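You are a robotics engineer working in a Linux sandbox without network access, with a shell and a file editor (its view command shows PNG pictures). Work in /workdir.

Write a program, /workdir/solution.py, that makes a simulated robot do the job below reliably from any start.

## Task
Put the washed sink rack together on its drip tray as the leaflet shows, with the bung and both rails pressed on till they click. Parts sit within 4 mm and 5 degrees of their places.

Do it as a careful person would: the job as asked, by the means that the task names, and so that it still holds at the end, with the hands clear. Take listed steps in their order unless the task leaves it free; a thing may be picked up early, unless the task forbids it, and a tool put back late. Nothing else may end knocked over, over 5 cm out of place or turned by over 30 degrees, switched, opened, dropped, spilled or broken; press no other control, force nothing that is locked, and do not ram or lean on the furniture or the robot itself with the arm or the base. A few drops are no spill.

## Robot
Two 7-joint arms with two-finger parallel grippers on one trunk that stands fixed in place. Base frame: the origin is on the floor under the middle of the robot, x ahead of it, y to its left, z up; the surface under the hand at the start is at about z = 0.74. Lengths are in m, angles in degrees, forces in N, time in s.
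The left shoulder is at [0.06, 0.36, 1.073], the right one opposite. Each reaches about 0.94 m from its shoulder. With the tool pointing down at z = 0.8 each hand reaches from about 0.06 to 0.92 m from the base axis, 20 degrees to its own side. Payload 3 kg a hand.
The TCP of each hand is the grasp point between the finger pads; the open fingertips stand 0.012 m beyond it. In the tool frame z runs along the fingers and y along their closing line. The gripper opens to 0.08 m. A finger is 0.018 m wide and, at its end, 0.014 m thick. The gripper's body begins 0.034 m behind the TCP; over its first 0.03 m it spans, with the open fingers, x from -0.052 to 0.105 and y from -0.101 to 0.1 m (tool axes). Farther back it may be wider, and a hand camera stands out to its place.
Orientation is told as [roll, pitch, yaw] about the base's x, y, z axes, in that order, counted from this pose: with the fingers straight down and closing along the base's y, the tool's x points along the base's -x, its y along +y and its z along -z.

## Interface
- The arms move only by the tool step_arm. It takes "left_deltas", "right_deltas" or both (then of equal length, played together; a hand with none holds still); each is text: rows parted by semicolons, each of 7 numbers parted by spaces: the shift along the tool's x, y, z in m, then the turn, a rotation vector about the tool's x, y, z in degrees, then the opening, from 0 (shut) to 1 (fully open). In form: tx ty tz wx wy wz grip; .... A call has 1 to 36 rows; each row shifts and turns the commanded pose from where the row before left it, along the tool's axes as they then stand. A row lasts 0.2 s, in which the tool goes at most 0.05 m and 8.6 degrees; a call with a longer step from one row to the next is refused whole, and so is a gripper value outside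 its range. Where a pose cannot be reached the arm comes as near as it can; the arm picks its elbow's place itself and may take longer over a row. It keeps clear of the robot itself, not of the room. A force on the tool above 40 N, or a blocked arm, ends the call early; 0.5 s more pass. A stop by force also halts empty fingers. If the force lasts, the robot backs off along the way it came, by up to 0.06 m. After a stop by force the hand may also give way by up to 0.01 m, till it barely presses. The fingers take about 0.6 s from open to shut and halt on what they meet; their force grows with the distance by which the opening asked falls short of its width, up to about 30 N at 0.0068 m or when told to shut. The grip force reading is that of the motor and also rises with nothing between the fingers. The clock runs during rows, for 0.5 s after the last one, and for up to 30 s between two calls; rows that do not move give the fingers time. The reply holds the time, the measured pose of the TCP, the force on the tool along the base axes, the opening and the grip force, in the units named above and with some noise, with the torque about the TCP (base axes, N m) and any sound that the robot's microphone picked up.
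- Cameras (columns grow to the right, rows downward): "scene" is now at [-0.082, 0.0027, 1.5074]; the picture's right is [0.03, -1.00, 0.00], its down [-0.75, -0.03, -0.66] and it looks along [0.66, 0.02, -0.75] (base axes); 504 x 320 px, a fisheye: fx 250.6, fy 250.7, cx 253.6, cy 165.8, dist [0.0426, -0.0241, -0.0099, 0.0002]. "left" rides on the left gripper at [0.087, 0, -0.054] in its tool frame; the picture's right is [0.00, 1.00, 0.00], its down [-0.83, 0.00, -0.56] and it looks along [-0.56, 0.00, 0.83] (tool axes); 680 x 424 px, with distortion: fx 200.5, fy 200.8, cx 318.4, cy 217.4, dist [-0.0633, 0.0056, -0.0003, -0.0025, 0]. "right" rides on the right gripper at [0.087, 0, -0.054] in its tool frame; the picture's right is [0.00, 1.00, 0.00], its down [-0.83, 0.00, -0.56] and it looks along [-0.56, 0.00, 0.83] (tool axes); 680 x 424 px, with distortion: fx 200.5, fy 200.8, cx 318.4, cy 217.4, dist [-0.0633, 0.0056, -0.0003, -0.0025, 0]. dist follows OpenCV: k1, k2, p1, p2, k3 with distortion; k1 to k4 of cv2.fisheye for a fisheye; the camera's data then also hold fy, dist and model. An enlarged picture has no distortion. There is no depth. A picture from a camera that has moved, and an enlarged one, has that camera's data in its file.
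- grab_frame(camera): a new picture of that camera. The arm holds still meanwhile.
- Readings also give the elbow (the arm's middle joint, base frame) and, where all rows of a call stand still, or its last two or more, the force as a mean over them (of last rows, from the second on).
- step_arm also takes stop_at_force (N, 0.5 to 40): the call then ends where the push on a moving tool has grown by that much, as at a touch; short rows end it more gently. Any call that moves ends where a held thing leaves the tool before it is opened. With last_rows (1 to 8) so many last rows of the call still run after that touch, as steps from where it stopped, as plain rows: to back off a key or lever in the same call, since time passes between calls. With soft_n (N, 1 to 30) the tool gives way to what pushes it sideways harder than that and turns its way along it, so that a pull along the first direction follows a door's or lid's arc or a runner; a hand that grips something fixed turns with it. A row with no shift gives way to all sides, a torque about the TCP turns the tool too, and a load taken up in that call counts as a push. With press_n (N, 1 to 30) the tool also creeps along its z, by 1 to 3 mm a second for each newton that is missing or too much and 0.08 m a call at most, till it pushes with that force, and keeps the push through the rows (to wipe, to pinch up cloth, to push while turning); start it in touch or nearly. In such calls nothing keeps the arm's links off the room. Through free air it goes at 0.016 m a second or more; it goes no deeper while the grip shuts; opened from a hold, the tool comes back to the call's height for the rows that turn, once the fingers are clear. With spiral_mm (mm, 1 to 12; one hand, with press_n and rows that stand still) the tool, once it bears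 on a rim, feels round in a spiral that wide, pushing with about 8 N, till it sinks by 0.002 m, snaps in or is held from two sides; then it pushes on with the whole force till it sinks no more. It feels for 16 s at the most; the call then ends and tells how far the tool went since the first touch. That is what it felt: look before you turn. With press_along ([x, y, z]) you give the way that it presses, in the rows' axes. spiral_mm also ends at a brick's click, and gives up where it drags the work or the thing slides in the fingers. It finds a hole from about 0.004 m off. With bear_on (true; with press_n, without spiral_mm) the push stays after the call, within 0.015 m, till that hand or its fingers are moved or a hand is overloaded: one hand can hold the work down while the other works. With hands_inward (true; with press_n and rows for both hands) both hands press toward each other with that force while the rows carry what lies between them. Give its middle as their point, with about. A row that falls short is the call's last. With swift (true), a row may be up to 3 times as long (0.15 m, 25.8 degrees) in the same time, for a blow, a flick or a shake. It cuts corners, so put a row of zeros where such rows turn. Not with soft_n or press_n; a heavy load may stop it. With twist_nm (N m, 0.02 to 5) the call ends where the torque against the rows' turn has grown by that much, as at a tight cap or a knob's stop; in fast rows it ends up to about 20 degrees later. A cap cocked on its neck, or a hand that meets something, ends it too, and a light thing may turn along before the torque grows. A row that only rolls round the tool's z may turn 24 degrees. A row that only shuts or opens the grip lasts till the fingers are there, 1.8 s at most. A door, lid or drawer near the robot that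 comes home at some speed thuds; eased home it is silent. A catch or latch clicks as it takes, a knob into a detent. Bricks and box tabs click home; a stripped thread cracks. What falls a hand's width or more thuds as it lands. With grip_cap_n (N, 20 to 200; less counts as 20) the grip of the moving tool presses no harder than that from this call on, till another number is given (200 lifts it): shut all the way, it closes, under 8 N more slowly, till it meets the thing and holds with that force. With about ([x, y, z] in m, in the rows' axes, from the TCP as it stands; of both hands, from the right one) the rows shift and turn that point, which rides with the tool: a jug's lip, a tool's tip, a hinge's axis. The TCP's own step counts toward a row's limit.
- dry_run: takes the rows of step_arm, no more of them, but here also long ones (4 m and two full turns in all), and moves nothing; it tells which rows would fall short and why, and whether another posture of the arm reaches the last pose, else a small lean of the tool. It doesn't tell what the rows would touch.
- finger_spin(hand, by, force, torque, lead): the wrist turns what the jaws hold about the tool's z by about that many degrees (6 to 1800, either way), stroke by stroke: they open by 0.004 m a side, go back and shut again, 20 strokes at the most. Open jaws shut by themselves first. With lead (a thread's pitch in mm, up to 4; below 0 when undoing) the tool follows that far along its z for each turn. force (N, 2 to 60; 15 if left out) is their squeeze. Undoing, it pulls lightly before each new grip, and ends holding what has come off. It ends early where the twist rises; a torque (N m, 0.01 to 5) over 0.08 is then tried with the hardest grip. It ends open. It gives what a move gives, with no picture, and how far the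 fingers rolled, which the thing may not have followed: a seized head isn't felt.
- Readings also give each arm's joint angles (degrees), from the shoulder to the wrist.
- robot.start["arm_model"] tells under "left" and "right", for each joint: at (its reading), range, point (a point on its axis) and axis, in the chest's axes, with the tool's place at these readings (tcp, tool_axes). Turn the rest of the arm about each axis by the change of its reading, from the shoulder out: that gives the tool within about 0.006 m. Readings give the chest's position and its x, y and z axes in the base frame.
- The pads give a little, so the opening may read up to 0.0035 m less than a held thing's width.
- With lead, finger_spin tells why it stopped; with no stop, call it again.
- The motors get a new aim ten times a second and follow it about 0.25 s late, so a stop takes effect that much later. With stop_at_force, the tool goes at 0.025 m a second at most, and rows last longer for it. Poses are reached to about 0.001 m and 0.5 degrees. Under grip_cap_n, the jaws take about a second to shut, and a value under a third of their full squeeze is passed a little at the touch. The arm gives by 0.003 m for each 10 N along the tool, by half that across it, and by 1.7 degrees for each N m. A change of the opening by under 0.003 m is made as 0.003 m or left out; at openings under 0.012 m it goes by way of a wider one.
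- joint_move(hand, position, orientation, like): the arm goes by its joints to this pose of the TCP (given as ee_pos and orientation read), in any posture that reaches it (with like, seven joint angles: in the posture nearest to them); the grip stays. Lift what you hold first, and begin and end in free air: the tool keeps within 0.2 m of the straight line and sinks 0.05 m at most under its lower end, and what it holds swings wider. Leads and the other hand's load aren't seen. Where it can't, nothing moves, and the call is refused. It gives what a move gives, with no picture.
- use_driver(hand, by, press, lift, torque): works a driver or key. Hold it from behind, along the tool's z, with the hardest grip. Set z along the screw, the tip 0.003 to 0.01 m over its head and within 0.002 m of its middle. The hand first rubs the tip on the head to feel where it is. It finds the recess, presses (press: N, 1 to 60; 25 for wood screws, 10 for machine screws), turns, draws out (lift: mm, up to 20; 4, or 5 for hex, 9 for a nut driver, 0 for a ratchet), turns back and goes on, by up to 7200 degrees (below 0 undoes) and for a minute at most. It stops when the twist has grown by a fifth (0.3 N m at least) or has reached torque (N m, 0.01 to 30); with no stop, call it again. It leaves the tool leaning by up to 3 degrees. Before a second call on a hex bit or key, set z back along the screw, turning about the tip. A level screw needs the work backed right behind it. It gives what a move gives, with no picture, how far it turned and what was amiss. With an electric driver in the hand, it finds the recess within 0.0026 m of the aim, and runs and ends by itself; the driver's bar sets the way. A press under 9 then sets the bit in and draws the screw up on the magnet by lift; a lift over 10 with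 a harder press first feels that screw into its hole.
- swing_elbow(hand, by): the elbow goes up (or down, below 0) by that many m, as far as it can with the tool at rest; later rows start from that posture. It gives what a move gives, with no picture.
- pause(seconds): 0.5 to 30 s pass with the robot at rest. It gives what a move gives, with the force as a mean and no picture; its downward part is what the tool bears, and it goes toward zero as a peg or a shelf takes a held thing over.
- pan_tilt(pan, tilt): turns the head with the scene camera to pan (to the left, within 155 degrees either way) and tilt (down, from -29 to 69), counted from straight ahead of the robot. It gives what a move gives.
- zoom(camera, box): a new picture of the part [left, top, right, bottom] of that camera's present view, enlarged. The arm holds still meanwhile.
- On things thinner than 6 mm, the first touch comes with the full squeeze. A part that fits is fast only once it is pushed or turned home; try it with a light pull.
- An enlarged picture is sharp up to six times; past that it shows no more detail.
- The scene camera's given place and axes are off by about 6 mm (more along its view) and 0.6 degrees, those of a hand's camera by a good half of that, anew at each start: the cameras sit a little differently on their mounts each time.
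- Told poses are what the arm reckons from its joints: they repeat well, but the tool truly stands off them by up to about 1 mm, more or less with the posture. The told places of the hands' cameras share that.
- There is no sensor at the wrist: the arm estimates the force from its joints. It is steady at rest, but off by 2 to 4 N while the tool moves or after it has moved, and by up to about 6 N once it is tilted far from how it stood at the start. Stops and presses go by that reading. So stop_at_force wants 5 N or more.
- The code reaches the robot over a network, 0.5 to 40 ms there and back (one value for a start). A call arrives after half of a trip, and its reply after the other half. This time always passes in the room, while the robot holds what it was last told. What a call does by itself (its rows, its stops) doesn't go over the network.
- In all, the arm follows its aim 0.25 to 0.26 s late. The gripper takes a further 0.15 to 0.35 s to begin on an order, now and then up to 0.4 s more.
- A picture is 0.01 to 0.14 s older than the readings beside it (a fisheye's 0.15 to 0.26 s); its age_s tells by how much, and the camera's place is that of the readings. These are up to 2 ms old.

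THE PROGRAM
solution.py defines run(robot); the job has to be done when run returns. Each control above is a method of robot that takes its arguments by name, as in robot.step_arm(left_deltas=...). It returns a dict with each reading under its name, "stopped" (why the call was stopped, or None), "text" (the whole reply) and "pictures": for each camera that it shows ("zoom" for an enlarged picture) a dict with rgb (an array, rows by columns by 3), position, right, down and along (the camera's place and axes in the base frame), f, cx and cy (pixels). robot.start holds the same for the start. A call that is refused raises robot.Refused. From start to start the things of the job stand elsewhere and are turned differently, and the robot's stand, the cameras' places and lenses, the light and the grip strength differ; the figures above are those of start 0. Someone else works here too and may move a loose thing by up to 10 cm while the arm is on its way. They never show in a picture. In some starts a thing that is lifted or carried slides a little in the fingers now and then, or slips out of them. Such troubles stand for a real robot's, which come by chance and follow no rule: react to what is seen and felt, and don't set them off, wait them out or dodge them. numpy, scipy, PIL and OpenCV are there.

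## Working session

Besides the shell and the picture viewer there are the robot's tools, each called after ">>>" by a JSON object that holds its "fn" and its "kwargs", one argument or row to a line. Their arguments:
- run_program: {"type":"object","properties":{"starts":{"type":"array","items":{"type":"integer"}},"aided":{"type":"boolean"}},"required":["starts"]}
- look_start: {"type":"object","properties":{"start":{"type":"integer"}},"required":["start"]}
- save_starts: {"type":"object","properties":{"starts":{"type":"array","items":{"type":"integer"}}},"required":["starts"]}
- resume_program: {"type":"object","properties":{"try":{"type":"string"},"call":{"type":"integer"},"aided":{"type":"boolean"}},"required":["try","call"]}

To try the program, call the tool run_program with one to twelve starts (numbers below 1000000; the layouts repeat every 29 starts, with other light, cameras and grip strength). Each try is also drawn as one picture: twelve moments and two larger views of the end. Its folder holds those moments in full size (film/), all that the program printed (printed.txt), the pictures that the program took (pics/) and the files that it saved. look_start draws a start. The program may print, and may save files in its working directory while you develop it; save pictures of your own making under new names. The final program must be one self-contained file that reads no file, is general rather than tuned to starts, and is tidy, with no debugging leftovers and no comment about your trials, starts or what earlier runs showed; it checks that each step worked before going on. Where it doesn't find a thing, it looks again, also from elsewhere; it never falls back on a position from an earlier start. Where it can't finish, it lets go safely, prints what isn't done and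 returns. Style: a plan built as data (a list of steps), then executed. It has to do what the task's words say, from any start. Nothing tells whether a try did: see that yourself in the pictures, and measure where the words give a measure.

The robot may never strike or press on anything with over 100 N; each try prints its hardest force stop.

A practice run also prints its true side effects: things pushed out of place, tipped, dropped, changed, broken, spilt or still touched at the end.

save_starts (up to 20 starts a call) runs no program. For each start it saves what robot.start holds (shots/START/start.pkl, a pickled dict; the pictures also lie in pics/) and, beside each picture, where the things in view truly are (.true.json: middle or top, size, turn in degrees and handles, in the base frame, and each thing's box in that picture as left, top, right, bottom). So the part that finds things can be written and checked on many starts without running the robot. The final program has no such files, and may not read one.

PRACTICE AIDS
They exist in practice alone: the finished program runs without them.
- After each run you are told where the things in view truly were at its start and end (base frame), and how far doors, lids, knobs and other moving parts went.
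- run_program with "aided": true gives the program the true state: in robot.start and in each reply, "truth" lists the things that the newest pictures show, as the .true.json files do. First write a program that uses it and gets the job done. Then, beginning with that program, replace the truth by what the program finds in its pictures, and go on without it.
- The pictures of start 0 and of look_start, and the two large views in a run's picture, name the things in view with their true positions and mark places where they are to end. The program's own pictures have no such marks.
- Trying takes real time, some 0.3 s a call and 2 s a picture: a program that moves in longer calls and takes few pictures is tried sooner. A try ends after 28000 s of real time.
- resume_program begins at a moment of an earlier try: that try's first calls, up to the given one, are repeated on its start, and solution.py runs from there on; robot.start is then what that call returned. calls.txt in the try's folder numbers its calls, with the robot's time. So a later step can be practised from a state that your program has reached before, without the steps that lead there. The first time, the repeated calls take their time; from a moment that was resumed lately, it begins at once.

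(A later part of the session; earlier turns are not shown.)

```bash
cd /workdir && cat src/d_arms.py src/e_planning.py
```

```text
# ----------------------------------------------------------------------------- arms

class Trouble(Exception):
    """Something went wrong that another try may mend."""


def tool_pose(place, yaw, lean=NONE):
    """Fingers down and turned by `yaw`, then leant by a rotation vector."""
    return twist([*place, *lean]) @ spin(Z, yaw) @ DOWN


def camera_pose(shot):
    pose = np.eye(4)
    pose[:3] = np.array([shot["right"], shot["down"], shot["along"], np.multiply(shot["position"], 1000)]).T
    return twist(untwist(pose))


class Arm:
    """One arm, with its gripper and camera."""

    def __init__(self, robot, side):
        self.robot, self.side, self.sign = robot, side, 1 if side == "left" else -1
        self.shoulder = np.array([60, 360 * self.sign, 1073])
        self.read(robot.start)
        self.aim, self.grip, self.easy_joints = self.pose, 80.0, self.joints
        self.lens = robot.start["pictures"][side]
        self.mount = self.told_mount = inv(self.pose) @ camera_pose(self.lens)
        self.zoom, self.table_colour, self.clicks = 1.0, None, 0

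    def read(self, reply):
        reading = {key.partition("_")[2]: value for key, value in reply.items() if key.startswith(self.side)}
        self.pose = shift(*np.multiply(reading["ee_pos"], 1000))
        self.pose[:3, :3] = Rotation.from_euler("xyz", reading["orientation"], degrees=True).as_matrix()
        self.pose = self.pose @ DOWN
        self.opening = reading["opening"] * 1000
        self.force = np.array(reading.get("mean force", reading["force"]))
        self.joints = reading["joint angles"]

    def posture(self, pose):
        """The pose's place, yaw and lean; the yaw is counted as the wrist can reach it."""
        lean = unit(np.cross(-Z, pose[:3, 2])) * np.degrees(np.arccos(np.clip(-pose[2, 2], -1, 1)))
        yaw = heading(twist([0, 0, 0, *-lean]) @ pose @ DOWN)
        middle = self.easy_yaw(pose)
        return np.r_[pose[:3, 3], middle + (yaw - middle + 180) % 360 - 180, lean]

    def easy_yaw(self, pose):
        way = pose[:3, 3] - self.shoulder
        return np.degrees(np.arctan2(way[1], way[0])) - 45 * self.sign

    def reach_to_spare(self, pose):
        """How much farther the arm could stretch, or the wrist turn or bend outward."""
        way = pose[:3, 3] - 207 * pose[:3, 2] - self.shoulder
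        along, outward = way @ pose[:3, 2], unit(way[:2]) @ pose[:2, 2]
        stretch = np.hypot(along, norm(way - along * pose[:3, 2]) - 88)
        return min(717 - stretch, 150 - abs(self.posture(pose)[3] - self.easy_yaw(pose)), 300 * (0.8 - outward))

    def line(self, start, end, pace=30.0):
        """Poses from `start` to `end`, at most `pace` apart, that begin and end gently."""
        a, b = self.posture(start), self.posture(end)
        count = max(norm((b - a)[:3]) / pace, norm((b - a)[3:]) / min(7.0, pace / 2), 1e-3)
        steps = np.ones(int(np.ceil(count)))
        if len(steps) > 1:
            steps = np.r_[0.3, steps, 0.3]
        postures = a + np.outer(np.cumsum(steps) / steps.sum(), b - a)
        return [tool_pose(row[:3], row[3], row[4:]) for row in postures]

    def follow(self, poses, **options):
        """Steps through the poses; gives the last reply."""
        for first in range(0, len(poses), 36):
            chain = [self.aim, *poses[first:first + 36]]
            steps = [untwist(inv(a) @ b) for a, b in zip(chain, chain[1:])]
            rows = [" ".join(f"{value:.6f}" for value in (*step[:3] / 1000, *step[3:], self.grip / 80)) for step in steps]
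            reply = self.robot.step_arm(**{self.side + "_deltas": ";".join(rows)}, **options)
            self.read(reply)
            self.aim = chain[-1]
            with open("track.txt", "a") as o: o.write(f"{_calls[0]} {self.side} {(self.aim - chain[0])[:3, 3]} {(self.pose - self.aim)[:3, 3]} {untwist(self.pose @ inv(self.aim))[3:]} {self.opening:.1f} {self.force} {options} {bool(reply['stopped'])}\n")  #dev
            self.clicks += bool(re.search(r"heard:.*(snap|click)", reply["text"]))
            if reply["stopped"]:
                self.aim = self.pose
                row = re.search(r"stopped in row (\d+).*on the row's line", reply["text"])
                if row:
                    start, step = chain[int(row[1]) - 1], steps[int(row[1]) - 1]
                    share = untwist(inv(start) @ self.pose)[:3] @ step[:3] / max(step[:3] @ step[:3], 1e-6)
                    self.aim = start @ twist(step * min(share, 1))
                break
        return reply

    @property
    def miss(self):
        """How far the tool is from its aim; a turn counts by what it does to a part's end."""
        six = untwist(inv(self.pose) @ self.aim)
        return max(norm(six[:3]), 1.6 * norm(six[3:]))

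    def go(self, *targets, pace=30.0):
        """Moves through free air, by way of all the targets."""
        poses = [self.aim]
        for target in targets:
            poses += self.line(poses[-1], target, pace)
        self.glide(poses[1:])
        self.trim(2.0)

    def glide(self, poses):
        reply = self.follow(poses + poses[-1:] * 2)
        if reply["stopped"]:
            raise Trouble(f"the {self.side} arm was stopped: {reply['stopped']}")

    def trim(self, within):
        """Makes up for what the arm falls short of its aim, unless something is in the way."""
        for _ in range(2):
            if self.miss > within and norm(self.force) < 8:
                target, self.aim = self.aim, self.pose
                self.glide(self.line(self.aim, target))
        if self.miss > 2.5:
            self.aim = self.pose
            raise Trouble(f"the {self.side} arm does not get where it should")

    @property
    def wound_up(self):
        """The shoulder's first and third joints can turn against each other toward their ends."""
        return min(abs(self.joints[0]), abs(self.joints[2])) > 80

    def unwind(self):
        """Takes an easy posture for the tool's pose; there has to be free air all round."""
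        orientation = Rotation.from_matrix((self.aim @ DOWN)[:3, :3]).as_euler("xyz", degrees=True)
        self.read(self.robot.joint_move(hand=self.side, position=(self.aim[:3, 3] / 1000).tolist(),
                                        orientation=orientation.tolist(), like=self.easy_joints))
        note("UNWOUND", self.side, self.joints, untwist(inv(self.pose) @ self.aim))  #dev
        self.aim = self.pose

    def feel(self, target, force, pace):
        """Moves toward the target until something pushes back with this force; tells whether it did."""
        return bool(self.follow(self.line(self.aim, target, pace), stop_at_force=force)["stopped"])

    def feel_round(self):
        """Presses down lightly and feels round in a spiral until the load sinks."""
        self.follow([self.aim] * 2, press_n=10, spiral_mm=5, press_along=[float(value) for value in -self.aim[2, :3]])
        self.aim = self.pose

    def wipe(self, target, force):
        """Moves toward the target while pressing with this force."""
        self.follow(self.line(self.aim, target, 3), press_n=force)
        self.aim = self.pose

        self.grip = float(np.clip(opening, 0, 80))
        self.follow([self.aim] * 3)

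    def look(self, points=None):
        """An enlarged picture that shows these points, or else a wide one."""
        box = [95, 20, 545, 300]
        if points is not None:
            local = moved(inv(self.pose @ self.mount), points)
            flat = np.clip(local[:, :2] / np.maximum(local[:, 2:], 5), -1.3, 1.3)
            square = (flat ** 2).sum(1, keepdims=True)
            flat *= 1 + self.lens["dist"][0] * square + self.lens["dist"][1] * square ** 2
            pixels = np.clip(flat * self.lens["f"] + (self.lens["cx"], self.lens["cy"]), 0, (680, 424))
            half = np.clip(((np.ptp(pixels, axis=0) + 20) / (680, 424)).max(), 1 / 6, 0.75) * np.array([340, 212])
            middle = np.clip((pixels.min(0) + pixels.max(0)) / 2, half, (680, 424) - half)
            box = [int(value) for value in (*middle - half, *middle + half)]
        shot = self.robot.zoom(camera=self.side, box=box)["pictures"]["zoom"]
        return Picture(shot, self)

    def view(self, target, distance, yaw, lean=0.0):
        """The tool's pose, leaning forward by `lean`, that has `target` amid a wide picture."""
        pose = spin(Z, yaw) @ spin(Y, -lean) @ DOWN
        middle = self.mount[:3, 3] + distance * unit(Z - 0.33 * X)
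        return shift(*np.subtract(target, moved(pose, middle))) @ pose

    def over(self, spot, yaw):
        """The tool's pose, within reach, for a wide picture of the table round `spot`."""
        pose = self.view((*spot[:2], TABLE), 270, yaw)
        inward = shift(*10 * unit((self.shoulder - spot) * (1, 1, 0)))
        for _ in range(25):
            if self.reach_to_spare(pose) < 10:
                pose = inward @ pose
        return pose

# ------------------------------------------------------------------------- planning

@dataclass(eq=False)
class Grip:
    """The tool's pose on a part: as it comes, and as it stands once the pads have lined the part up."""
    coming: np.ndarray
    holding: np.ndarray
    width: float
    play: float
    cost: float

    @property
    def opening(self):
        return self.width + 2 * self.play


def grips_round(spot, width, play, cost, yaws=(0, 180), pitches=(0,), rolls=(0,), depths=(0,), sides=(np.eye(4),),
                round_bar=False):
    """Grips from these sides of a part, with `spot` between the pads, `depth` nearer to the fingertips than the TCP."""
    for side, yaw, pitch, roll, depth in itertools.product(sides, yaws, pitches, rolls, depths):
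        upright = shift(*spot) @ side @ spin(Z, yaw) @ spin(Y, pitch)
        coming, holding = (upright @ spin(X, angle) @ DOWN @ shift(z=-depth) for angle in (roll, roll * round_bar))
        effort = abs(pitch) / 15 + abs(roll) / (30 if round_bar else 4) + (depth - depths[0]) / 8
        yield Grip(coming, holding, width, play, cost + effort)


def grips_on(kind):
    pitches = (0, 8, -8, 16, -16, 24, -24, 32, -32)
    if kind == "bung":
        yield from grips_round((0, 0, 18), 26, 4, 0, range(0, 360, 10), pitches[:5], (0, 6, -6), (4.5, 7))
    if kind == "end":
        for x in np.arange(-65, 66, 13):
            yield from grips_round((x, 0, 42), 24, 3, (x / 30) ** 2, pitches=pitches, rolls=(0, 4, -4),
                                   depths=(-6, 0, 3, 6))
    if kind == "rod":
        for x, yaw in itertools.product((30, 40, 60, 80), (0, 180)):
            yield from grips_round((x if yaw else -x, 0, 0), 10, 3.5, (x - 30) / 10, (yaw,), pitches[:3],
                                   range(-32, 33, 4), (0, 4, 6, 8), round_bar=True)
    if kind == "rail":
        for x, play in itertools.product(np.arange(-40, 41, 10), (4, 2.5)):
            yield from grips_round((x, 0, 7), 24, play, (x / 25) ** 2 + 4 - play, pitches=pitches[:5],
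                                   rolls=(0, 4, -4, 8, -8), depths=(7, 9, 11))
    if kind == "hoop":
        for x in (0, 10, -10, 20, -20):
            yield from grips_round((x, 0, 65), 6, 5, (x / 15) ** 2, pitches=pitches, depths=(-4, 0, 3, 6))
    if kind == "holder":
        for x in (0, 10, -10, 20, -20):
            yield from grips_round((x, 0, 83), 50, 5, (x / 15) ** 2, pitches=pitches, depths=(-6, 0, 4, 8))
        for x in (33.5, -33.5):
            yield from grips_round((x, 0, 83), 3, 6, 0.5, (90, 270), pitches, depths=(-3, 0, 4))
    if kind == "divider":
        for x in (0, 10, -10, 20, -20):
            yield from grips_round((x, 0, 100), 3, 6, (x / 15) ** 2, pitches=pitches, depths=(0, 3))


def side_grips_on(kind):
    """Grips for a part that has tipped over; they leave room for the other hand to take it in the usual way."""
    pitches, long_sides, short_sides = (0, 15, -15, 30, -30), *([spin(axis, 90), spin(axis, -90)] for axis in (X, Y))
    if kind == "bung":
        all_round = [spin(Z, turn) @ spin(Y, 90) for turn in range(0, 360, 15)]
        yield from grips_round((0, 0, -1), 17.7, 4, 0, pitches=pitches[:3], depths=(3, 6), sides=all_round)
        yield from grips_round((0, 0, 14), 26, 3, 0.5, pitches=pitches, depths=(3, 6), sides=all_round)
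        yield from grips_round((0, 0, 4), 17.7, 4, 0, range(0, 360, 15), pitches[:3], depths=(7.5, 9), sides=[DOWN])
    if kind in ("end", "rail"):
        height = {"end": END_HEIGHT, "rail": RAIL_HEIGHT}[kind]
        for x in (52, -52, 65, -65, 39, -39, 80, -80, 90, -90):
            yield from grips_round((x, 0, height / 2), height, 3, (x / 70) ** 4, pitches=pitches, rolls=(0, 6, -6),
                                   depths=(3, 9, 15), sides=long_sides)
    if kind == "hoop":
        for x, z in itertools.product((39, -39), (10, 25, 40)):
            yield from grips_round((x, 0, z), 6, 3, 0, (90, 270), pitches[:3], depths=(5, 8, 9), sides=long_sides)
    if kind == "holder":
        for way, z in itertools.product((0, 1), (25, 45)):
            yield from grips_round((0, 14 - 28 * way, z), 70, 4, 0, (90, 270), pitches, sides=[long_sides[1 - way]])
            yield from grips_round((22 - 44 * way, 0, z), 50, 5, 0, pitches=pitches, sides=[short_sides[way]])
    if kind == "divider":
        for way, z in itertools.product((0, 1), (20, 45)):
            yield from grips_round((0, 17 - 34 * way, z), 3, 5, 0, (90, 270), pitches, sides=[long_sides[1 - way]])
            yield from grips_round((26 - 52 * way, 0, z), 3, 5, 0, pitches=pitches, sides=[short_sides[way]])


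GRIPS, SIDE_GRIPS = ({kind: sorted(grips(kind), key=lambda grip: grip.cost) for kind in SHAPES}
                     for grips in (grips_on, side_grips_on))

# Where a part goes from hand to hand.
MEETING_POINT = (600, 0, 980)


def room_round(boxes, pose, things):
    """The least gap between each box at `pose` and the table or any of the things."""
    middles, halves = (boxes[:, :3] + boxes[:, 3:]) / 2, (boxes[:, 3:] - boxes[:, :3]) / 2
    gaps = moved(pose, middles)[:, 2] - halves @ np.abs(pose[2, :3]) - TABLE
    low, high, back = boxes[:, :3].min(0) - 20, boxes[:, 3:].max(0) + 20, inv(pose)
    for thing in things:
        corners = moved(back @ thing.pose, thing.shape.corners)
        if (corners.min(0) < high).all() and (corners.max(0) > low).all():
            points = moved(back @ thing.pose, thing.shape.cloud)
            points = points[((points > low) & (points < high)).all(1)]
            if len(points):
                gaps = np.minimum(gaps, box_gaps(points, boxes).min(0))
    return np.minimum(gaps, 20)


def hand_room(tool, opening, things, part):
    """The room that the hand has to spare; only its fingers may come near `part`."""
    body = room_round(HAND_BODY, tool, [*things, part]) - (2, 3, 10, 4, 4, 4)
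    return min(body.min(), room_round(finger_boxes(opening), tool, things).min())


def stance_cost(arm, tool, opening, things, part, limit):
    """What speaks against the hand standing there: too far a reach, too little room. Infinite from `limit` on."""
    if tool[2, 2] > 0.05:
        return np.inf
    cost = 0
    for rise in (0, 30):
        reach = arm.reach_to_spare(shift(z=rise) @ tool)
        cost = max(cost, 2 * np.exp(-reach / 8) if reach > 0 else np.inf)
        if cost >= limit:
            return np.inf
    for_reach = cost
    for back in (0, 20):
        room = hand_room(tool @ shift(z=-back), opening, things, part)
        cost = max(cost, for_reach + 8 * np.exp(-room / 1.5) if room > -1 else np.inf)
        if cost >= limit:
            return np.inf
    return cost


def taking_cost(arm, part, things, grip, limit):
    return stance_cost(arm, part.pose @ grip.coming, grip.opening, things, part, limit)


def meeting(giver, first, taker, second):
    """The part's pose in the air at which it best goes from the first grip to the second, and the reach to spare."""
    across = Rotation.align_vectors([giver.sign * Y], [(second.coming - first.holding)[:3, 2]])[0]
    level, offers = twist([0, 0, 0, *across.as_rotvec(degrees=True)]), [(-np.inf, None)]
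    for yaw, turn in itertools.product((0, 25, -25), range(0, 360, 15)):
        pose = shift(*MEETING_POINT) @ spin(Z, yaw) @ spin(Y, turn) @ level
        tools = {giver: pose @ first.holding, taker: pose @ second.coming}
        if all(tool[2, 2] < 0.05 and tool[0, 2] > -0.1 for tool in tools.values()):
            offers.append((min(arm.reach_to_spare(tool) for arm, tool in tools.items()) - abs(yaw), pose))
    return max(offers, key=lambda offer: offer[0])[::-1]


def meeting_cost(giver, first, taker, second, limit):
    """What speaks against a part going from the first grip to the second in the air."""
    giving, taking = (np.r_[HAND_BODY, finger_boxes(opening)] for opening in (first.width + 4, second.opening))
    between = inv(first.holding) @ second.coming
    gaps = np.maximum(box_pair_gaps(giving, taking, between), box_pair_gaps(taking, giving, inv(between)).T)
    gaps[len(HAND_BODY):, len(HAND_BODY):] += 6
    cost = 8 * np.exp((8 - gaps.min()) / 4)
    return cost + 4 * np.exp(-meeting(giver, first, taker, second)[1] / 20) if cost < min(limit, 8) else np.inf


def best_grip(arm, kind, seats, things, limit, taking):
    """The cheapest way under `limit` to take a part, at the cost that `taking` tells, to a seat: cost, grip, seat."""
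    best, tried = (limit, None, None), {}

    def best_seat(grip):
        """Grips that hold the part alike are judged once."""
        key = grip.holding.tobytes()
        if key not in tried:
            tried[key] = best[0] - grip.cost, None
            for seat in sorted(seats, key=lambda seat: (seat @ grip.holding)[2, 2]):
                tool = seat @ grip.holding
                cost = np.degrees(np.arccos(np.clip(-tool[2, 2], -1, 1))) / 40
                if cost < tried[key][0]:
                    cost += stance_cost(arm, tool, grip.width + 3, things, Thing(kind, seat), tried[key][0] - cost)
                    tried[key] = min(tried[key], (cost, seat), key=lambda entry: entry[0])
        return tried[key]

    for grip in GRIPS[kind]:
        allowed = best[0] - grip.cost - tried.get(grip.holding.tobytes(), (0,))[0]
        if allowed > 0.02:
            cost = taking(grip, allowed)
            if cost < allowed:
                setting, seat = best_seat(grip)
                if seat is not None and grip.cost + cost + setting < best[0]:
                    best = grip.cost + cost + setting, grip, seat
    return best
```

```bash
cd /workdir && cat src/f_scene.py
```

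```text
# ---------------------------------------------------------------------------- scene

WORKTOP = ((490, 990), (-560, 720))
BEHIND_WORKTOP = ((880, 1150), (-300, 500))
TALLEST = TABLE + 125

# How far off a thing may be, in three shifts and three turns: on the table, anywhere, and between the pads.
FLAT, FREE, HELD = np.array([[1, 1, 0, 0, 0, 1], [1, 1, 1, 0.5, 0.5, 0.5], [1.5, 0.4, 1.5, 0.8, 1.5, 0.4]])

# A part may slide down this far in the fingers.
SAG = 15

# Target, distance, yaw and lean of each arm's looks over the table.
SURVEY = {
    "right": [((730, 70, TABLE), 290, 25, 10), ((760, 20, TABLE), 270, 85, 12), ((760, -290, TABLE), 300, 75, 0),
              ((740, -240, TABLE), 330, 0, 0), ((760, -220, TABLE), 300, -60, 0), ((700, 50, TABLE), 300, -35, 6)],
    "left": [((760, 130, TABLE), 290, -25, 8), ((700, 140, TABLE), 300, 45, 6), ((760, 450, TABLE), 330, 0, 0),
             ((770, 230, TABLE), 280, -85, 5)]}

# What is to be found on the table, the most striking things first.
STOCK = ("leaflet", "holder", "end", "end", "divider", "bung", "block", "rail", "rail", "rest")

# How each kind rests on the table, and the turns about the vertical at which to look for it.
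STANCES = {"rod": shift(z=ROD_RADIUS), "hoop": shift(z=3) @ spin(X, 90), "leaflet": spin(Y, 25)}
TURNS = {"tray": range(0, 360, 2), "leaflet": range(-32, 33, 4), "holder": range(0, 180, 8),
         "end": range(0, 360, 4), "divider": range(0, 180, 8), "rail": range(0, 180, 4), "bung": [0],
         "block": range(0, 180, 6), "rest": range(0, 180, 3), "rod": range(0, 180, 2), "hoop": range(0, 360, 6)}

# The parts that a support carries at first, and where.
CARRIED = {"block": ("hoop", [shift(0, way * BLOCK_PITCH / 2, 4) for way in (1, -1)]),
           "rest": ("rod", [shift(i * REST_PITCH, 0, 19) @ spin(Z, 90) for i in range(-3, 4)])}


def search(kind, pictures, known, area=WORKTOP):
    """A thing of this kind that is not yet known, or None."""
    spread, count, rounds, least = 3 * FLAT, 4, 4, 0.38
    if kind == "tray":
        spread, count, rounds, least = np.array([4, 4, 3, 0.4, 0.4, 2]), 10, 1, 0.62
    if kind == "leaflet":
        spread, area = np.array([4, 6, 0, 0, 2, 2]), BEHIND_WORKTOP
    stance, ruled_out = shift(z=TABLE) @ STANCES.get(kind, np.eye(4)), list(known)
    for _ in range(rounds):
        offers = []
        for pose in likely_poses(kind, pictures, area, stance, TURNS[kind], count, ruled_out):
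            found = fit([Thing(kind, pose)], pictures, spread, known)
            thing = Thing(kind, found.move @ pose)
            offers.append((found.support + colour_share(thing, pictures, known) / 2, found, thing))
        if not offers:
            break
        score, found, thing = max(offers, key=lambda offer: offer[0])
        note("search", kind, thing.pose[:3, 3], round(heading(thing.pose)), round(score, 2), round(found.support, 2), found.count)  #dev
        if found.support > least and score > 0.75 and found.count > 60:
            return thing
        ruled_out.append(thing)
    return None


def search_near(lost, pictures, known):
    """Where a thing that was pushed has got to, or None."""
    kind, area, offers = lost.kind, [(value - 160, value + 160) for value in lost.middle[:2]], []
    stance = shift(z=TABLE) @ STANCES.get(kind, np.eye(4))
    for pose in [lost.pose, *likely_poses(kind, pictures, area, stance, TURNS[kind], 3, known)]:
        thing = Thing(kind, pose)
        found = fit([thing], pictures, 3 * FLAT, known, shift(*thing.middle))
        thing.pose = found.move @ pose
        share = colour_share(thing, pictures, known)
        note("  offer", kind, untwist(thing.pose), found.support, share, found.count)  #dev
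        if found.support > 0.42 and share > 0.5 and found.count > 60:
            offers.append((found.support + share / 2, thing))
    return max(offers, key=lambda offer: offer[0])[1] if offers else None


def search_fallen(guess, pictures, scatters, known):
    """The best match for a part that came to rest at or round the guessed pose, whichever way up, and its score."""
    kind, shape = guess.kind, guess.shape
    poses, scores = fallen_poses(guess, pictures, scatters, known)
    fits = [fit([Thing(kind, pose)], pictures, np.array([1, 1, 0.5, 0.5, 0.5, 1]), known,
                shift(*moved(pose, shape.middle))) for pose in poses]
    # Highlights draw more edges on steel than the model has, so its scores run higher and its fits tell little.
    if shape.colour == "steel":
        scores -= 0.3
    else:
        scores += [(found.support - 0.3) * found.count / max(1, *(other.count for other in fits)) / 2 for found in fits]
    pose = fits[scores.argmax()].move @ poses[scores.argmax()]
    note("  fallen", kind, moved(pose, shape.middle), pose[2, :3], np.round(100 * scores), fits[scores.argmax()].support)  #dev
    if kind == "rod":
        pose = pose @ spin(X, np.degrees(np.arctan2(-pose[2, 1], pose[2, 2])))
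    if kind == "rail" and pose[2, 2] < 0:
        pose = pose @ spin(X, 180, shape.middle)
    return Thing(kind, pose), scores.max()


def parking(arm):
    return tool_pose((480, 470 * arm.sign, 1020), 0)


def without_rods(group):
    """The outlines of shiny rods are too faint to locate a group by."""
    return [thing for thing in group if thing.kind != "rod"]


@dataclass
class Load:
    """A part in a hand.

    `hold` is its pose in the tool's frame. It goes from `origin` to `goal`, or after a mishap to `refuge`.
    """
    arm: Arm
    part: Thing
    grip: Grip
    hold: np.ndarray
    first_hold: np.ndarray
    origin: np.ndarray
    goal: np.ndarray
    refuge: np.ndarray

    @property
    def pose(self):
        return self.arm.pose @ self.hold

    @property
    def firm(self):
        return max(self.grip.width - 3.5, 1.2) < self.arm.opening < self.grip.width + 2.5

    def tool_for(self, pose):
        return pose @ inv(self.hold)

    def height_over(self, pose):
        return (self.pose - pose)[2, 3]

    def landing(self):
        """Where the part most likely comes down if it slips out here."""
        near = [pose for pose in (self.origin, self.goal) if norm((pose - self.pose)[:2, 3]) < 25]
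        return near[0] if near else shift(z=-self.height_over(self.origin)) @ self.pose


class Workplace:
    """The arms, what they know of the table, and how they get about over it."""

    def __init__(self, robot):
        self.arms = {side: Arm(robot, side) for side in ("right", "left")}
        self.things, self.placed = [], {}
        self.dropped, self.confirmed = set(), []
        self.active = self.load = None

    def loose(self, *kinds):
        return [thing for thing in self.things if thing.kind in kinds and thing not in self.placed.values()]

    def without(self, *left_out):
        return [thing for thing in self.things if thing not in left_out]

    def with_riders(self, thing):
        """The thing and all that moves with it."""
        if thing.kind == "tray":
            return list(self.placed.values())
        kind, slots = CARRIED.get(thing.kind, (None, []))
        return [thing] + [part for part in self.loose(kind)
                          if any(norm((thing.pose @ slot - part.pose)[:3, 3]) < 12 for slot in slots)]

    def room_at(self, tool, opening):
        """The room round the hand and its load, even if that sags."""
        if not self.load:
            return room_round(np.r_[HAND_BODY, finger_boxes(opening)], tool, self.things).min()
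        others, load = self.without(self.load.part), self.load
        return min(room_round(np.r_[HAND_BODY, finger_boxes(load.grip.width)], tool, others).min(),
                   *(room_round(load.part.shape.boxes, shift(z=-sag) @ tool @ load.hold, others).min()
                     for sag in (0, SAG)))

    def travel(self, arm, target):
        """Up, across and down: an empty hand over everything, a load no higher than needed."""
        lowest = max(arm.aim[2, 3], target[2, 3])
        if not self.load and norm((target - arm.aim)[:2, 3]) > 40:
            lowest = max(lowest, TALLEST + 15)
        for top in lowest + np.arange(0, 250, 8):
            start, end = (shift(z=top - pose[2, 3]) @ pose for pose in (arm.aim, target))
            if all(self.room_at(tool, arm.grip) > 6 for tool in [start, *arm.line(start, end, 14)]):
                break
        arm.go(start, end, target, pace=25 if self.load else 40)

    def park(self, arm):
        self.travel(arm, parking(arm))

    def other(self, arm):
        return self.arms["left" if arm.side == "right" else "right"]

    def use(self, arm):
        """Gets the other arm out of the way, and both out of awkward postures."""
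        if self.active is not arm:
            self.park(self.other(arm))
            self.active = arm
        for each in self.arms.values():
            if each.wound_up:
                self.park(each)
                each.unwind()

    def look_from(self, arm, pose, points=None):
        self.use(arm)
        arm.grip = 80.0
        self.travel(arm, pose)
        return arm.look(points)

    def look_all_over(self, arm, nearer=0):
        return [self.look_from(arm, shift(-nearer, nearer * arm.sign / 2) @ arm.view(*view))
                for view in SURVEY[arm.side]]

    def meet_tray(self, arm):
        """Looks over the table until the tray is found and has served to true the arm's camera."""
        for nearer in (0, 40, 80):
            pictures = self.look_all_over(arm, nearer)
            arm.table_colour = table_colour(pictures)
            for picture in pictures:
                arm.mount, arm.zoom = arm.told_mount, 1.0
                tray = search("tray", [picture], [])
                if tray:
                    tray.pose = shift(z=TABLE - tray.pose[2, 3]) @ upright_at(tray.pose)
                    if any(calibrate(arm, tray, pictures) < 1.5 for _ in range(4)):
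                        note("calibrated", arm.side, tray.pose[:3, 3], heading(tray.pose), untwist(inv(arm.told_mount) @ arm.mount), arm.zoom)  #dev
                        return tray, pictures
        raise Trouble("the tray is not to be seen")

    def survey(self):
        pictures = {}
        for side, arm in self.arms.items():
            tray, pictures[side] = self.meet_tray(arm)
        self.things, self.placed = [tray], {"tray": tray}
        missed = [kind for kind in STOCK if not self.add(search(kind, pictures["right"] + pictures["left"], self.things))]
        for kind in missed:
            self.add(self.find(kind, self.things))

    def add(self, thing):
        """Takes note of a thing that was found, and of the parts that it carries."""
        if thing:
            kind, slots = CARRIED.get(thing.kind, (None, []))
            self.things += [thing] + [Thing(kind, thing.pose @ slot) for slot in slots]
        return thing

    def find(self, kind, known):
        """Looks all over for a thing, from new places; gives it or None."""
        for nearer, arm in itertools.product((30, 70), self.arms.values()):
            thing = search(kind, self.look_all_over(arm, nearer), known)
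            if thing:
                return thing
        return None

    def look_round(self, spot, turns, reach=None):
        """Pictures of the spot from several sides: wide ones, or enlarged to show this far round it."""
        arm = self.arms["left" if spot[1] > 60 else "right"]
        shown = spot + reach * np.array([X, -X, Y, -Y]) if reach else None
        return [self.look_from(arm, arm.over(spot, arm.easy_yaw(shift(*spot)) + turn * arm.sign), shown)
                for turn in turns]

    def find_pushed(self, lost, known):
        pictures = self.look_round(lost.middle, (45, -40))
        thing = search_near(lost, pictures, known)
        return thing or search_near(lost, pictures + self.look_round(lost.middle, (95, 5)), known)

    def find_fallen(self, lost, known):
        """Finds the part roughly in wide pictures, then well in enlarged ones."""
        pictures = self.look_round(lost.middle, (95, 45, -40))
        self.follow_rack(pictures, self.placed["tray"].middle, play=2)
        thing, _ = search_fallen(lost, pictures, np.geomspace(25, 110, 14), known)
        show(pictures[-1], known + [thing])  #dev
        pictures = self.look_round(thing.middle, (-50, 20, 90), thing.shape.radius + 25)
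        thing, score = search_fallen(thing, pictures, (3, 5, 8, 12), known)
        show(pictures[-1], known + [thing])  #dev
        return thing if score > 0.42 else None

    def find_again(self, lost):
        """Looks for a thing that is not where it was thought to be: round that place, then all over."""
        note("LOST", lost.kind, lost.pose[:3, 3])  #dev
        group = self.with_riders(lost)
        known = self.without(*group)
        thing = None if lost in self.dropped else self.find_pushed(lost, known)
        if not thing and GRIPS[lost.kind]:
            thing = self.find_fallen(lost, known)
        thing = thing or self.find(lost.kind, known)
        if not thing:
            self.things.remove(lost)
            return
        if norm(thing.middle - lost.middle) < 5:
            self.confirmed.append(lost)
        self.move(group, thing.pose @ inv(lost.pose))

    @staticmethod
    def move(group, move):
        for thing in group:
            thing.pose = move @ thing.pose

    def nothing_moved(self, picture):
        """Checks the things in a wide picture, and finds again those that are gone."""
        gone = []
        for thing in [self.placed["tray"], *self.loose(*STOCK[1:])]:
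            shown = picture.inside(picture.pixels(thing.corners)).mean()
            if shown >= 0.25 and thing not in self.confirmed:
                group = self.with_riders(thing)
                found = fit(without_rods(group), [picture], np.array([2, 2, 0.4, 0, 0, 0.8]), self.things)
                note("  sees", thing.kind, shown, untwist(inv(thing.pose) @ found.move @ thing.pose)[[0, 1, 5]], found.support, found.count, colour_share(thing, [picture], self.things))  #dev
                if found.count > 50 and found.support < 0.34:
                    gone.append(thing)
                elif found.count > 150 and found.support > 0.5 and shown == 1:
                    self.move(group, shift(z=-found.move[2, 3]) @ found.move)
        show(picture, self.things)  #dev
        for thing in gone:
            self.find_again(thing)
        return not gone

    def follow_rack(self, pictures, spot, play=1.0):
        """The tray lies loose, so the rack may have slid a little."""
        rack = list(self.placed.values())
        self.move(rack, shift(z=TABLE - rack[0].pose[2, 3]))
        found = best_fit(without_rods(rack), pictures, near_and_far(play, play, 0.4, 0, 0, play / 4), self.things,
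                         shift(*spot), margin=0.01)
        note("rack", moved(found.move, spot) - spot, heading(found.move), (found.move @ rack[0].pose)[:2, 3], found.support, found.count)  #dev
        if found.support > 0.45 and found.count > 60:
            self.move(rack, found.move)
```

```bash
cd /workdir && cat src/g_job.py
```

```text
# ------------------------------------------------------------------------------ job

@dataclass
class Step:
    """Put a part of this kind at `place` on the thing named `base`.

    The part goes in by `depth`, and a light push brings it within `slack` of its place.
    """
    name: str
    kind: str
    base: str
    place: np.ndarray
    depth: float
    slack: float = 3.0
    clicks: bool = False


PLAN = [
    Step("bung", "bung", "tray", shift(*DRAIN, 7), 8.7, slack=10, clicks=True),
    Step("right end", "end", "tray", shift(*RIGHT_POCKET, TRAY_FLOOR), 11.6),
    Step("left end", "end", "tray", shift(*LEFT_POCKET, TRAY_FLOOR) @ HALF_TURN, 11.6),
    *[Step(f"rod {i + 1}", "rod", "left end", shift((i - 3) * NOTCH_PITCH, 115, 44) @ spin(Z, 90), 11)
      for i in range(7)],
    Step("left rail", "rail", "left end", shift(z=END_HEIGHT), 10, slack=4, clicks=True),
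    Step("right rail", "rail", "right end", shift(z=END_HEIGHT), 10, slack=4, clicks=True),
    Step("left hoop", "hoop", "left rail", shift(), RAIL_HEIGHT),
    Step("right hoop", "hoop", "right rail", shift(), RAIL_HEIGHT),
    Step("holder", "holder", "tray", shift(*HOLDER_POCKET, TRAY_FLOOR), 11.6),
    Step("divider", "divider", "holder", shift(z=3.3), 86.5),
]

# A hoop changes hands in the right rail, which both arms reach.
HOOP_RELAY = Step("hoop relay", "hoop", "right rail", shift(), RAIL_HEIGHT)

# The turns of a part that leave it looking the same.
ALIKE = {"bung": [spin(Z, turn) for turn in range(0, 360, 10)], "end": [np.eye(4)],
         "rod": [spin(Z, turn) @ spin(X, roll) for turn in (0, 180) for roll in range(-72, 73, 8)],
         **dict.fromkeys(("rail", "hoop", "holder", "divider"), [np.eye(4), HALF_TURN])}

# How far beside its seat a part is held while both are looked at, so that it doesn't hide the seat.
ASIDE = {"end": 30, "rail": 30, "hoop": 12}

MOVABLE = ("holder", "divider", "end", "bung", "rail")
TIGHT, AWKWARD, HOPELESS = 3.0, 5.5, 25.0
TRIES = 5


@dataclass
class Choice:
    """A way to take a part to a seat, and what speaks against it; with `then`, the other hand takes over in the air."""
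    cost: float
    grip: Grip
    seat: np.ndarray
    arm: Arm
    part: Thing
    then: "Choice" = None


class Job(Workplace):
    """Takes the parts and puts them in."""

    begun = None

    def seats(self, step):
        return [self.placed[step.base].pose @ step.place @ turn for turn in ALIKE[step.kind]]

    def choose(self, parts, seats, things=None):
        best = Choice(HOPELESS, None, None, None, parts[0])
        for part in parts:
            others = [thing for thing in things or self.things if thing is not part]
            for arm in sorted(self.arms.values(), key=lambda arm: norm(arm.shoulder - part.middle)):
                taking = functools.partial(taking_cost, arm, part, others)
                cost, grip, seat = best_grip(arm, part.kind, seats, others, best.cost, taking)
                best = Choice(cost, grip, seat, arm, part) if grip else best
                if part.tipped:
                    best = self.choose_handover(arm, part, seats, others, best)
        return best

    def choose_handover(self, giver, part, seats, others, best):
        """A better way, if there is one, in which this arm picks up a tipped part and hands it to the other."""
        taker = self.other(giver)
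        costs = {grip: grip.cost + taking_cost(giver, part, others, grip, best.cost) for grip in SIDE_GRIPS[part.kind]}
        for first in sorted(costs, key=costs.get)[:12]:
            taking = functools.partial(meeting_cost, giver, first, taker)
            cost, grip, seat = best_grip(taker, part.kind, seats, others, best.cost - costs[first], taking)
            if grip:
                best = Choice(costs[first] + cost, first, seat, giver, part, Choice(cost, grip, seat, taker, part))
        return best

    def candidates(self, step):
        """The loose parts that the step may use; once it has had one in hand, it keeps to that."""
        parts = self.loose(step.kind) or [self.add(self.find(step.kind, self.things))]
        if not parts[0]:
            raise Trouble(f"no {step.kind} is to be seen")
        if self.begun in parts:
            return [self.begun]
        return [min(parts, key=lambda rod: rod.middle[0])] if step.kind == "rod" else parts

    # ---- taking and setting down

    def still_there(self, arm, part, grip):
        """Takes a wide look at the part's place and tells whether all is as it was."""
        return self.nothing_moved(self.look_from(arm, arm.over(part.middle, arm.posture(part.pose @ grip.coming)[3])))

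    def take(self, choice):
        """Lifts the chosen part; gives False if the choice has to be made anew."""
        arm, part, grip = choice.arm, choice.part, choice.grip
        note("take", part.kind, arm.side, round(choice.cost, 1), grip.coming[:3, 3], arm.posture(part.pose @ grip.coming)[3:], arm.posture(choice.seat @ grip.holding)[3:])  #dev
        if not self.still_there(arm, part, grip):
            return False
        arm.grip = min(grip.opening + 20, 80)
        self.travel(arm, shift(z=50) @ part.pose @ grip.coming)
        if not self.nothing_moved(arm.look()):
            return False
        picture = arm.look(part.extent)
        found = locate(part, picture, near_and_far(1.5, 1.5, 0.5, 0, 0, 1), self.things)
        note("before take", untwist(inv(part.pose) @ found.move @ part.pose), found.support, found.count)  #dev
        pose = found.move @ part.pose
        show(picture, self.without(part) + [Thing(part.kind, pose)])  #dev
        if found.support < 0.42:
            self.find_again(part)
            return False
        part.pose = shift(z=part.pose[2, 3] - pose[2, 3]) @ pose
        self.load, self.confirmed = self.grasp(choice), []
        self.check_grip()
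        arm.go(shift(z=20) @ arm.aim, pace=6)
        self.check_grip()
        for block in self.loose("block"):
            if part in self.with_riders(block):
                self.check_left_behind(block)
        if choice.then:
            self.hand_over(choice.then)
        return True

    @staticmethod
    def grasp(choice):
        arm, part, grip = choice.arm, choice.part, choice.grip
        target, arm.grip = part.pose @ grip.coming, grip.opening
        arm.go(target @ shift(z=-25))
        if arm.feel(target, 12, 5) and norm((arm.pose - target)[:3, 3]) > 3:
            raise Trouble(f"the hand met something on its way to the {part.kind}")
        arm.set_grip(0)
        note("gripped", arm.opening, untwist(inv(target) @ arm.pose), arm.force)  #dev
        hold = twist(untwist(inv(arm.pose) @ target) * (1, 0, 1, 0, 1, 0)) @ inv(grip.holding)
        return Load(arm, part, grip, hold, hold, part.pose, choice.seat, refuge=part.pose)

    def hand_over(self, choice):
        """The other hand takes the load in the air; whichever hand is then empty withdraws."""
        load, taker = self.load, choice.arm
        pose, _ = meeting(load.arm, load.grip, taker, choice.grip)
        note("meeting", load.arm.posture(pose @ load.grip.holding), taker.posture(pose @ choice.grip.coming))  #dev
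        self.travel(load.arm, pose @ load.grip.holding)
        show(self.sight_load(pose), self.things)  #dev
        self.sight_load(pose)  #final
        try:
            taker.go(load.pose @ choice.grip.coming @ shift(z=-90))
            taken = self.grasp(choice)
            if not taken.firm:
                raise Trouble(f"the {load.part.kind} does not change hands")
            taken.origin, taken.refuge = load.origin, choice.seat
            self.load, self.active = taken, taker
        finally:
            empty = self.other(self.active)
            empty.set_grip(empty.opening + 5)
            empty.go(empty.aim @ shift(z=-70), pace=15)
            for arm in (empty, self.active):
                arm.go(parking(arm))
        self.use(taker)
        self.check_grip()

    def check_left_behind(self, block):
        """A hoop that jams in its block lifts the block too."""
        load = self.load
        load.part.pose = load.pose
        picture = load.arm.look(block.corners)
        flat, free = (fit([block], [picture], np.array(spread), self.things)
                      for spread in ((1, 1, 0.4, 0, 0, 0.8), (3, 3, 6, 5, 2, 2)))
        rise = (moved(free.move, block.corners) - block.corners)[:, 2].max()
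        note("block", flat.support, free.support, rise)  #dev
        if free.support > flat.support + 0.2 and rise > 4:
            raise Trouble("the hoop jams in its block")

    def check_grip(self):
        if not self.load.firm:
            raise Trouble(f"the {self.load.part.kind} is not in the fingers")

    def let_go(self):
        load, self.load = self.load, None
        load.part.pose = load.pose
        load.arm.follow([shift(z=max((load.arm.pose - load.arm.aim)[2, 3], 0)) @ load.arm.aim] * 2)
        load.arm.set_grip(load.grip.width + 4.5)
        load.arm.go(load.arm.aim @ shift(z=-25), pace=8)

    def sight_load(self, seat):
        """Locates the part in the fingers, in a picture that also shows the seat."""
        load = self.load
        self.check_grip()
        load.part.pose = load.pose
        surroundings = seat[:3, 3] + 40 * np.array([X, -X, Y, -Y])
        picture = load.arm.look(np.r_[load.part.extent, moved(seat, load.part.shape.corners), surroundings])
        as_gripped = load.arm.pose @ load.first_hold @ inv(load.pose)
        sagged = shift(*SAG / 2 * picture.tool[:3, 2]) @ as_gripped
        # A rod's outline tells little about its distance from the camera.
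        spread, margin = (HELD * (1, 1, 0.3, 1, 0.3, 1), 0.2) if load.part.kind == "rod" else (HELD, 0.04)
        tries = [(np.eye(4), spread), (as_gripped, spread), (sagged, HELD * (3, 1, 2.5, 3, 3, 1))]
        found = locate(load.part, picture, tries, self.things, picture.tool, margin)
        note("in hand", untwist(inv(picture.tool) @ found.move @ picture.tool), found.support, found.count)  #dev
        if found.support < 0.36:
            show(picture, self.things)  #dev
            raise Trouble(f"the {load.part.kind} does not lie in the fingers as it should")
        load.part.pose = found.move @ load.part.pose
        load.hold = inv(picture.tool) @ load.part.pose
        return picture

    def set_down(self, pose, look=True):
        """Stands the load on the table or wherever else `pose` is."""
        load = self.load
        self.travel(load.arm, shift(z=SAG + 15) @ load.tool_for(pose))
        if look:
            show(self.sight_load(pose), self.things)  #dev
            self.sight_load(pose)  #final
        load.arm.go(shift(z=SAG + 12) @ load.tool_for(pose), pace=8)
        load.arm.trim(0.5)
        self.sink(pose, 2, 2.5)
        self.let_go()
        load.part.pose = pose

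    def sink(self, pose, slack, pace):
        """Lowers the load toward the pose with a light push; tells whether it came within `slack` of it."""
        load = self.load
        for force in (8, 11):
            load.arm.feel(shift(z=-2) @ load.tool_for(pose), force, pace)
            note("down", (load.pose - pose)[:3, 3], load.arm.force)  #dev
            self.check_grip()
            if load.height_over(pose) < slack:
                return True
        return False

    def free_places(self, part):
        """The nearest places on the table that leave the hand room all round."""
        axes = [np.arange(low + 70, high - 69, 30) for low, high in WORKTOP]
        spots = np.stack(np.meshgrid(*axes), -1).reshape(-1, 2)
        taken = np.concatenate([thing.cloud[::3, :2] for thing in self.things])
        radius = norm(part.shape.high[:2])
        spots = [spot for spot in spots if norm(taken - spot, axis=1).min() > radius + 75]
        spots.sort(key=lambda spot: norm(spot - part.pose[:2, 3]))
        return [shift(*spot - part.pose[:2, 3]) @ part.pose for spot in spots[:12:2]]

    def make_room(self, parts, seats, cost):
        """Sets aside the neighbour that is most in the way of a grip; tells whether there was one."""
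        near = [thing for thing in self.loose(*MOVABLE) if thing not in parts
                and any(norm(part.cloud - thing.middle, axis=1).min() < 130 for part in parts)]
        near.sort(key=lambda thing: -thing.shape.high[2])
        costs = {thing: self.choose(parts, seats, self.without(thing)).cost for thing in near}
        for thing in sorted(near, key=costs.get):
            if costs[thing] < cost - 2 or cost == HOPELESS:
                choice = self.choose([thing], self.free_places(thing))
                note("make room", thing.kind, cost, costs[thing], choice.cost)  #dev
                if choice.cost < cost:
                    if self.take(choice):
                        self.set_down(choice.seat)
                    return True
        return False

    def touch_top(self, arm, part, tool):
        """Sets the shut fingertips on the part, with the hand turned like `tool` and straight above it."""
        rise = part.corners[:, 2].max() - moved(tool, FINGERTIPS * Z)[2]
        self.travel(arm, shift(z=rise + 18) @ tool)
        arm.set_grip(0)
        arm.feel(shift(z=-30) @ arm.aim, 8, 3)

    def slide_clear(self, rail, seats, cost):
        """Slides a rail that leaves no room for a finger beside it, if that helps; tells whether it does."""
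        others = self.without(rail)
        slid = [Thing("rail", rail.pose @ shift(x, y)) for y in (14, -14, 0) for x in (0, 25, -25)]
        slid = [thing for thing in slid if room_round(thing.shape.boxes, shift(z=5) @ thing.pose, others).min() > 4]
        choice = self.choose(slid or [rail], seats, others)
        note("slide", cost, choice.cost, (choice.part.pose - rail.pose)[:3, 3])  #dev
        if choice.cost > cost - 1.5:
            return False
        arm, move = choice.arm, choice.part.pose @ inv(rail.pose)
        if self.still_there(arm, rail, choice.grip):
            self.touch_top(arm, rail, rail.pose @ choice.grip.coming)
            arm.wipe(move @ arm.aim, 10)
            self.lift_off(arm)
            rail.pose = move @ rail.pose
            found = best_fit([rail], [arm.look(rail.corners)], near_and_far(2, 2, 0.4, 0, 0, 1), self.things)
            note("slid", untwist(inv(rail.pose) @ found.move @ rail.pose), found.support)  #dev
            if found.support > 0.5:
                rail.pose = shift(z=-found.move[2, 3]) @ found.move @ rail.pose
        return True

    @staticmethod
    def lift_off(arm):
        arm.go(shift(z=40) @ arm.aim, pace=8)
        arm.set_grip(50)

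    def fetch(self, step):
        """Takes a part for the step, making room and changing hands if need be; gives its seat."""
        for _ in range(2 * TRIES):
            parts, seats = self.candidates(step), self.seats(step)
            choice, relay = self.choose(parts, seats), False
            if step.kind == "rail" and choice.cost > TIGHT and choice.part not in self.dropped:
                if self.slide_clear(choice.part, seats, choice.cost):
                    continue
            if choice.cost > AWKWARD:
                unhindered = self.without(*self.loose(*MOVABLE))
                stages = self.stages(step.kind)
                relay = self.choose(parts, stages, unhindered).cost + 2 < self.choose(parts, seats, unhindered).cost
                relay &= all(part in self.dropped or norm(part.middle - stage[:3, 3]) > 60
                             for part in parts for stage in stages)
                if relay:
                    seats, choice = stages, self.choose(parts, stages)
            if choice.cost > AWKWARD and self.make_room(parts, seats, choice.cost):
                continue
            if choice.cost == HOPELESS:
                self.find_again(choice.part)
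                raise Trouble(f"no hand can get at the {step.kind}")
            if self.take(choice):
                self.begun = choice.part
                if not relay:
                    return choice.seat
                self.load.refuge = choice.seat
                if step.kind == "hoop":
                    self.put_in(HOOP_RELAY, choice.seat)
                else:
                    self.set_down(choice.seat)
                self.dropped.discard(choice.part)
        raise Trouble(f"the {step.kind} does not stay where it is seen")

    def stages(self, kind):
        """Places where a part can wait for a better grip, or for the other hand."""
        if kind == "hoop":
            return self.seats(HOOP_RELAY) if "right hoop" not in self.placed else []
        if kind == "rod":
            slots = [rest.pose @ slot for rest in self.loose("rest") for slot in CARRIED["rest"][1]]
            taken = [rod.middle for rod in self.loose("rod") if rod not in self.dropped]
            slots.sort(key=lambda slot: -min([norm(slot[:3, 3] - middle) for middle in taken], default=-slot[0, 3]))
            return [slot @ turn for slot in slots[:1] for turn in ALIKE[kind]]
        floor = [self.placed["tray"].pose @ shift(0, y, TRAY_FLOOR) for y in (-35, -20)]
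        return [place @ turn for place in floor for turn in (np.eye(4), HALF_TURN)] if "rod 1" not in self.placed else []

    # ---- putting in

    def line_up(self, step, place, side):
        """Holds the load near its seat, on that side if there is room, and locates both; gives the seat."""
        load, base = self.load, self.placed[step.base]
        seat = base.pose @ place
        hovers = [shift(0, way * ASIDE.get(step.kind, 0), step.depth + SAG + 6) @ load.tool_for(seat)
                  for way in (side, -side, 0)]
        self.travel(load.arm, max(hovers, key=lambda tool: min(
            load.arm.reach_to_spare(tool), self.room_at(tool, load.grip.width), 4)))
        picture = self.sight_load(seat)
        self.follow_rack([picture], seat[:3, 3])
        bases = [thing for thing in self.placed.values() if thing.kind == base.kind]
        found = fit(bases, [picture], np.array([0.5, 0.5, 0.4, 0, 0, 0.15]), self.things, upright_at(seat))
        note("base", moved(found.move, seat[:3, 3]) - seat[:3, 3], heading(found.move), found.support, found.count)  #dev
        show(picture, self.things)  #dev
        return (found.move if found.support > 0.45 else np.eye(4)) @ base.pose @ place

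    def lower(self, step, seat):
        """Lowers the load into its seat, feeling round if it sticks; tells whether it went in."""
        load, arm = self.load, self.load.arm
        arm.go(shift(z=step.depth + SAG + 6) @ load.tool_for(seat), pace=8)
        if not arm.feel(shift(z=step.depth + 3) @ load.tool_for(seat), 10, 4):
            arm.trim(0.45)
        if self.sink(seat, step.slack, 1.5 if step.depth < 20 else 3):
            return True
        sag = load.height_over(seat) - step.depth
        if sag > 2:
            note("SAGGED", sag)  #dev
            load.hold = shift(z=min(sag / max(-arm.pose[2, 2], 0.5), SAG)) @ load.hold
            return False
        show(self.sight_load(seat), self.things)  #dev
        self.sight_load(seat)  #final
        if load.height_over(seat) > step.slack:
            note("SPIRAL")  #dev
            arm.feel_round()
            arm.feel(shift(z=min(-load.height_over(seat) - 2, 0)) @ arm.aim, 8, 2)
            note("down", (load.pose - seat)[:3, 3], load.arm.force)  #dev
            self.check_grip()
        return load.height_over(seat) < step.slack

    @staticmethod
    def press(arm, force):
        arm.follow([shift(z=-i) @ arm.aim for i in range(1, 30)], stop_at_force=force)

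    def put_in(self, step, seat):
        """Puts the load in, clicks it home if it has a catch, lets go and sees that it sits."""
        load, base = self.load, self.placed[step.base]
        arm, place, clicks = load.arm, inv(base.pose) @ seat, load.arm.clicks
        for attempt in range(TRIES):
            seat = self.line_up(step, place, -arm.sign * (-1) ** attempt)
            if self.lower(step, seat):
                if step.clicks and arm.clicks == clicks:
                    if attempt and step.slack > step.depth:
                        arm.feel_round()
                    self.press(arm, 28)
                    note("pressed", (load.pose - seat)[:3, 3], arm.clicks - clicks)  #dev
                if not step.clicks or arm.clicks > clicks or attempt > 0:
                    break
            note("RETRY")  #dev
            arm.go(shift(z=max(step.depth + 12 - load.height_over(seat), 5)) @ arm.aim, pace=6)
        else:
            raise Trouble(f"the {step.name} does not go in")
        self.let_go()
        for force in (28, 35):
            if step.clicks and arm.clicks == clicks:
                note("FINGERTIPS")  #dev
                self.touch_top(arm, load.part, tool_pose(load.part.middle, arm.posture(arm.aim)[3]))
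                self.press(arm, force)
                self.lift_off(arm)
        seated = self.sits(arm, load.part, base, place)
        if step.clicks and arm.clicks > clicks:
            load.part.pose = base.pose @ place
        elif step.clicks or not seated:
            self.dropped.add(load.part)
            raise Trouble(f"the {step.name} does not {'click' if seated else 'sit in its place'}")

    def sits(self, arm, part, base, place):
        """Looks whether the part is in its place; if not, notes where it is."""
        part.pose = base.pose @ place
        picture = arm.look(np.r_[part.corners, part.middle + 40 * np.array([X, -X, Y, -Y])])
        self.follow_rack([picture], part.middle)
        part.pose = base.pose @ place
        found = fit([part], [picture], 0.7 * FREE, self.things, shift(*part.middle))
        if found.support < 0.55:
            found = best_fit([part], [picture], near_and_far(*1.5 * FREE), self.things, shift(*part.middle))
        off = untwist(shift(*-part.middle) @ found.move @ shift(*part.middle))
        note("after", off, found.support, found.count)  #dev
        show(picture, self.things)  #dev
        if found.support < 0.42 or norm(off[:3]) > 3.5 or norm(off[3:]) > 4.5:
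            part.pose = found.move @ part.pose
            return False
        return True

    # ---- steps

    def free_hand(self):
        """After a mishap: puts back what is held, or looks for what was lost."""
        arm, load = self.active, self.load
        if load and load.firm:
            load.hold = load.first_hold
            self.use(arm)
            self.set_down(load.refuge, look=False)
            return
        self.load = None
        if load:
            arm.set_grip(load.grip.width + 4)
        arm.go(arm.aim @ shift(z=-30), pace=8)
        if load:
            load.part.pose = load.landing()
            self.dropped.add(load.part)
            self.begun = load.part
            self.find_again(load.part)

    def do(self, step):
        for attempt in range(TRIES):
            try:
                if attempt:
                    self.free_hand()
                seat = self.fetch(step)
                part = self.load.part
                self.put_in(step, seat)
                self.placed[step.name] = part
                return
            except Trouble as trouble:
                print(f"{step.name}: {trouble}")
        raise Trouble(f"the {step.name} failed {TRIES} times")

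    def withdraw(self):
        """Leaves both hands empty and clear of the work."""
        if self.load:
            self.free_hand()
        for arm in self.arms.values():
            self.park(arm)


def run(robot):
    job = Job(robot)
    try:
        job.survey()
        for step in PLAN:
            job.do(step)
    except (Trouble, robot.Refused) as trouble:
        print(f"Stopping: {trouble}")
    try:
        job.withdraw()
    except (Trouble, robot.Refused) as trouble:
        print(f"The hands are not clear: {trouble}")
    undone = [step.name for step in PLAN if step.name not in job.placed]
    print("Not done: " + ", ".join(undone) if undone else "The rack is together.")
```

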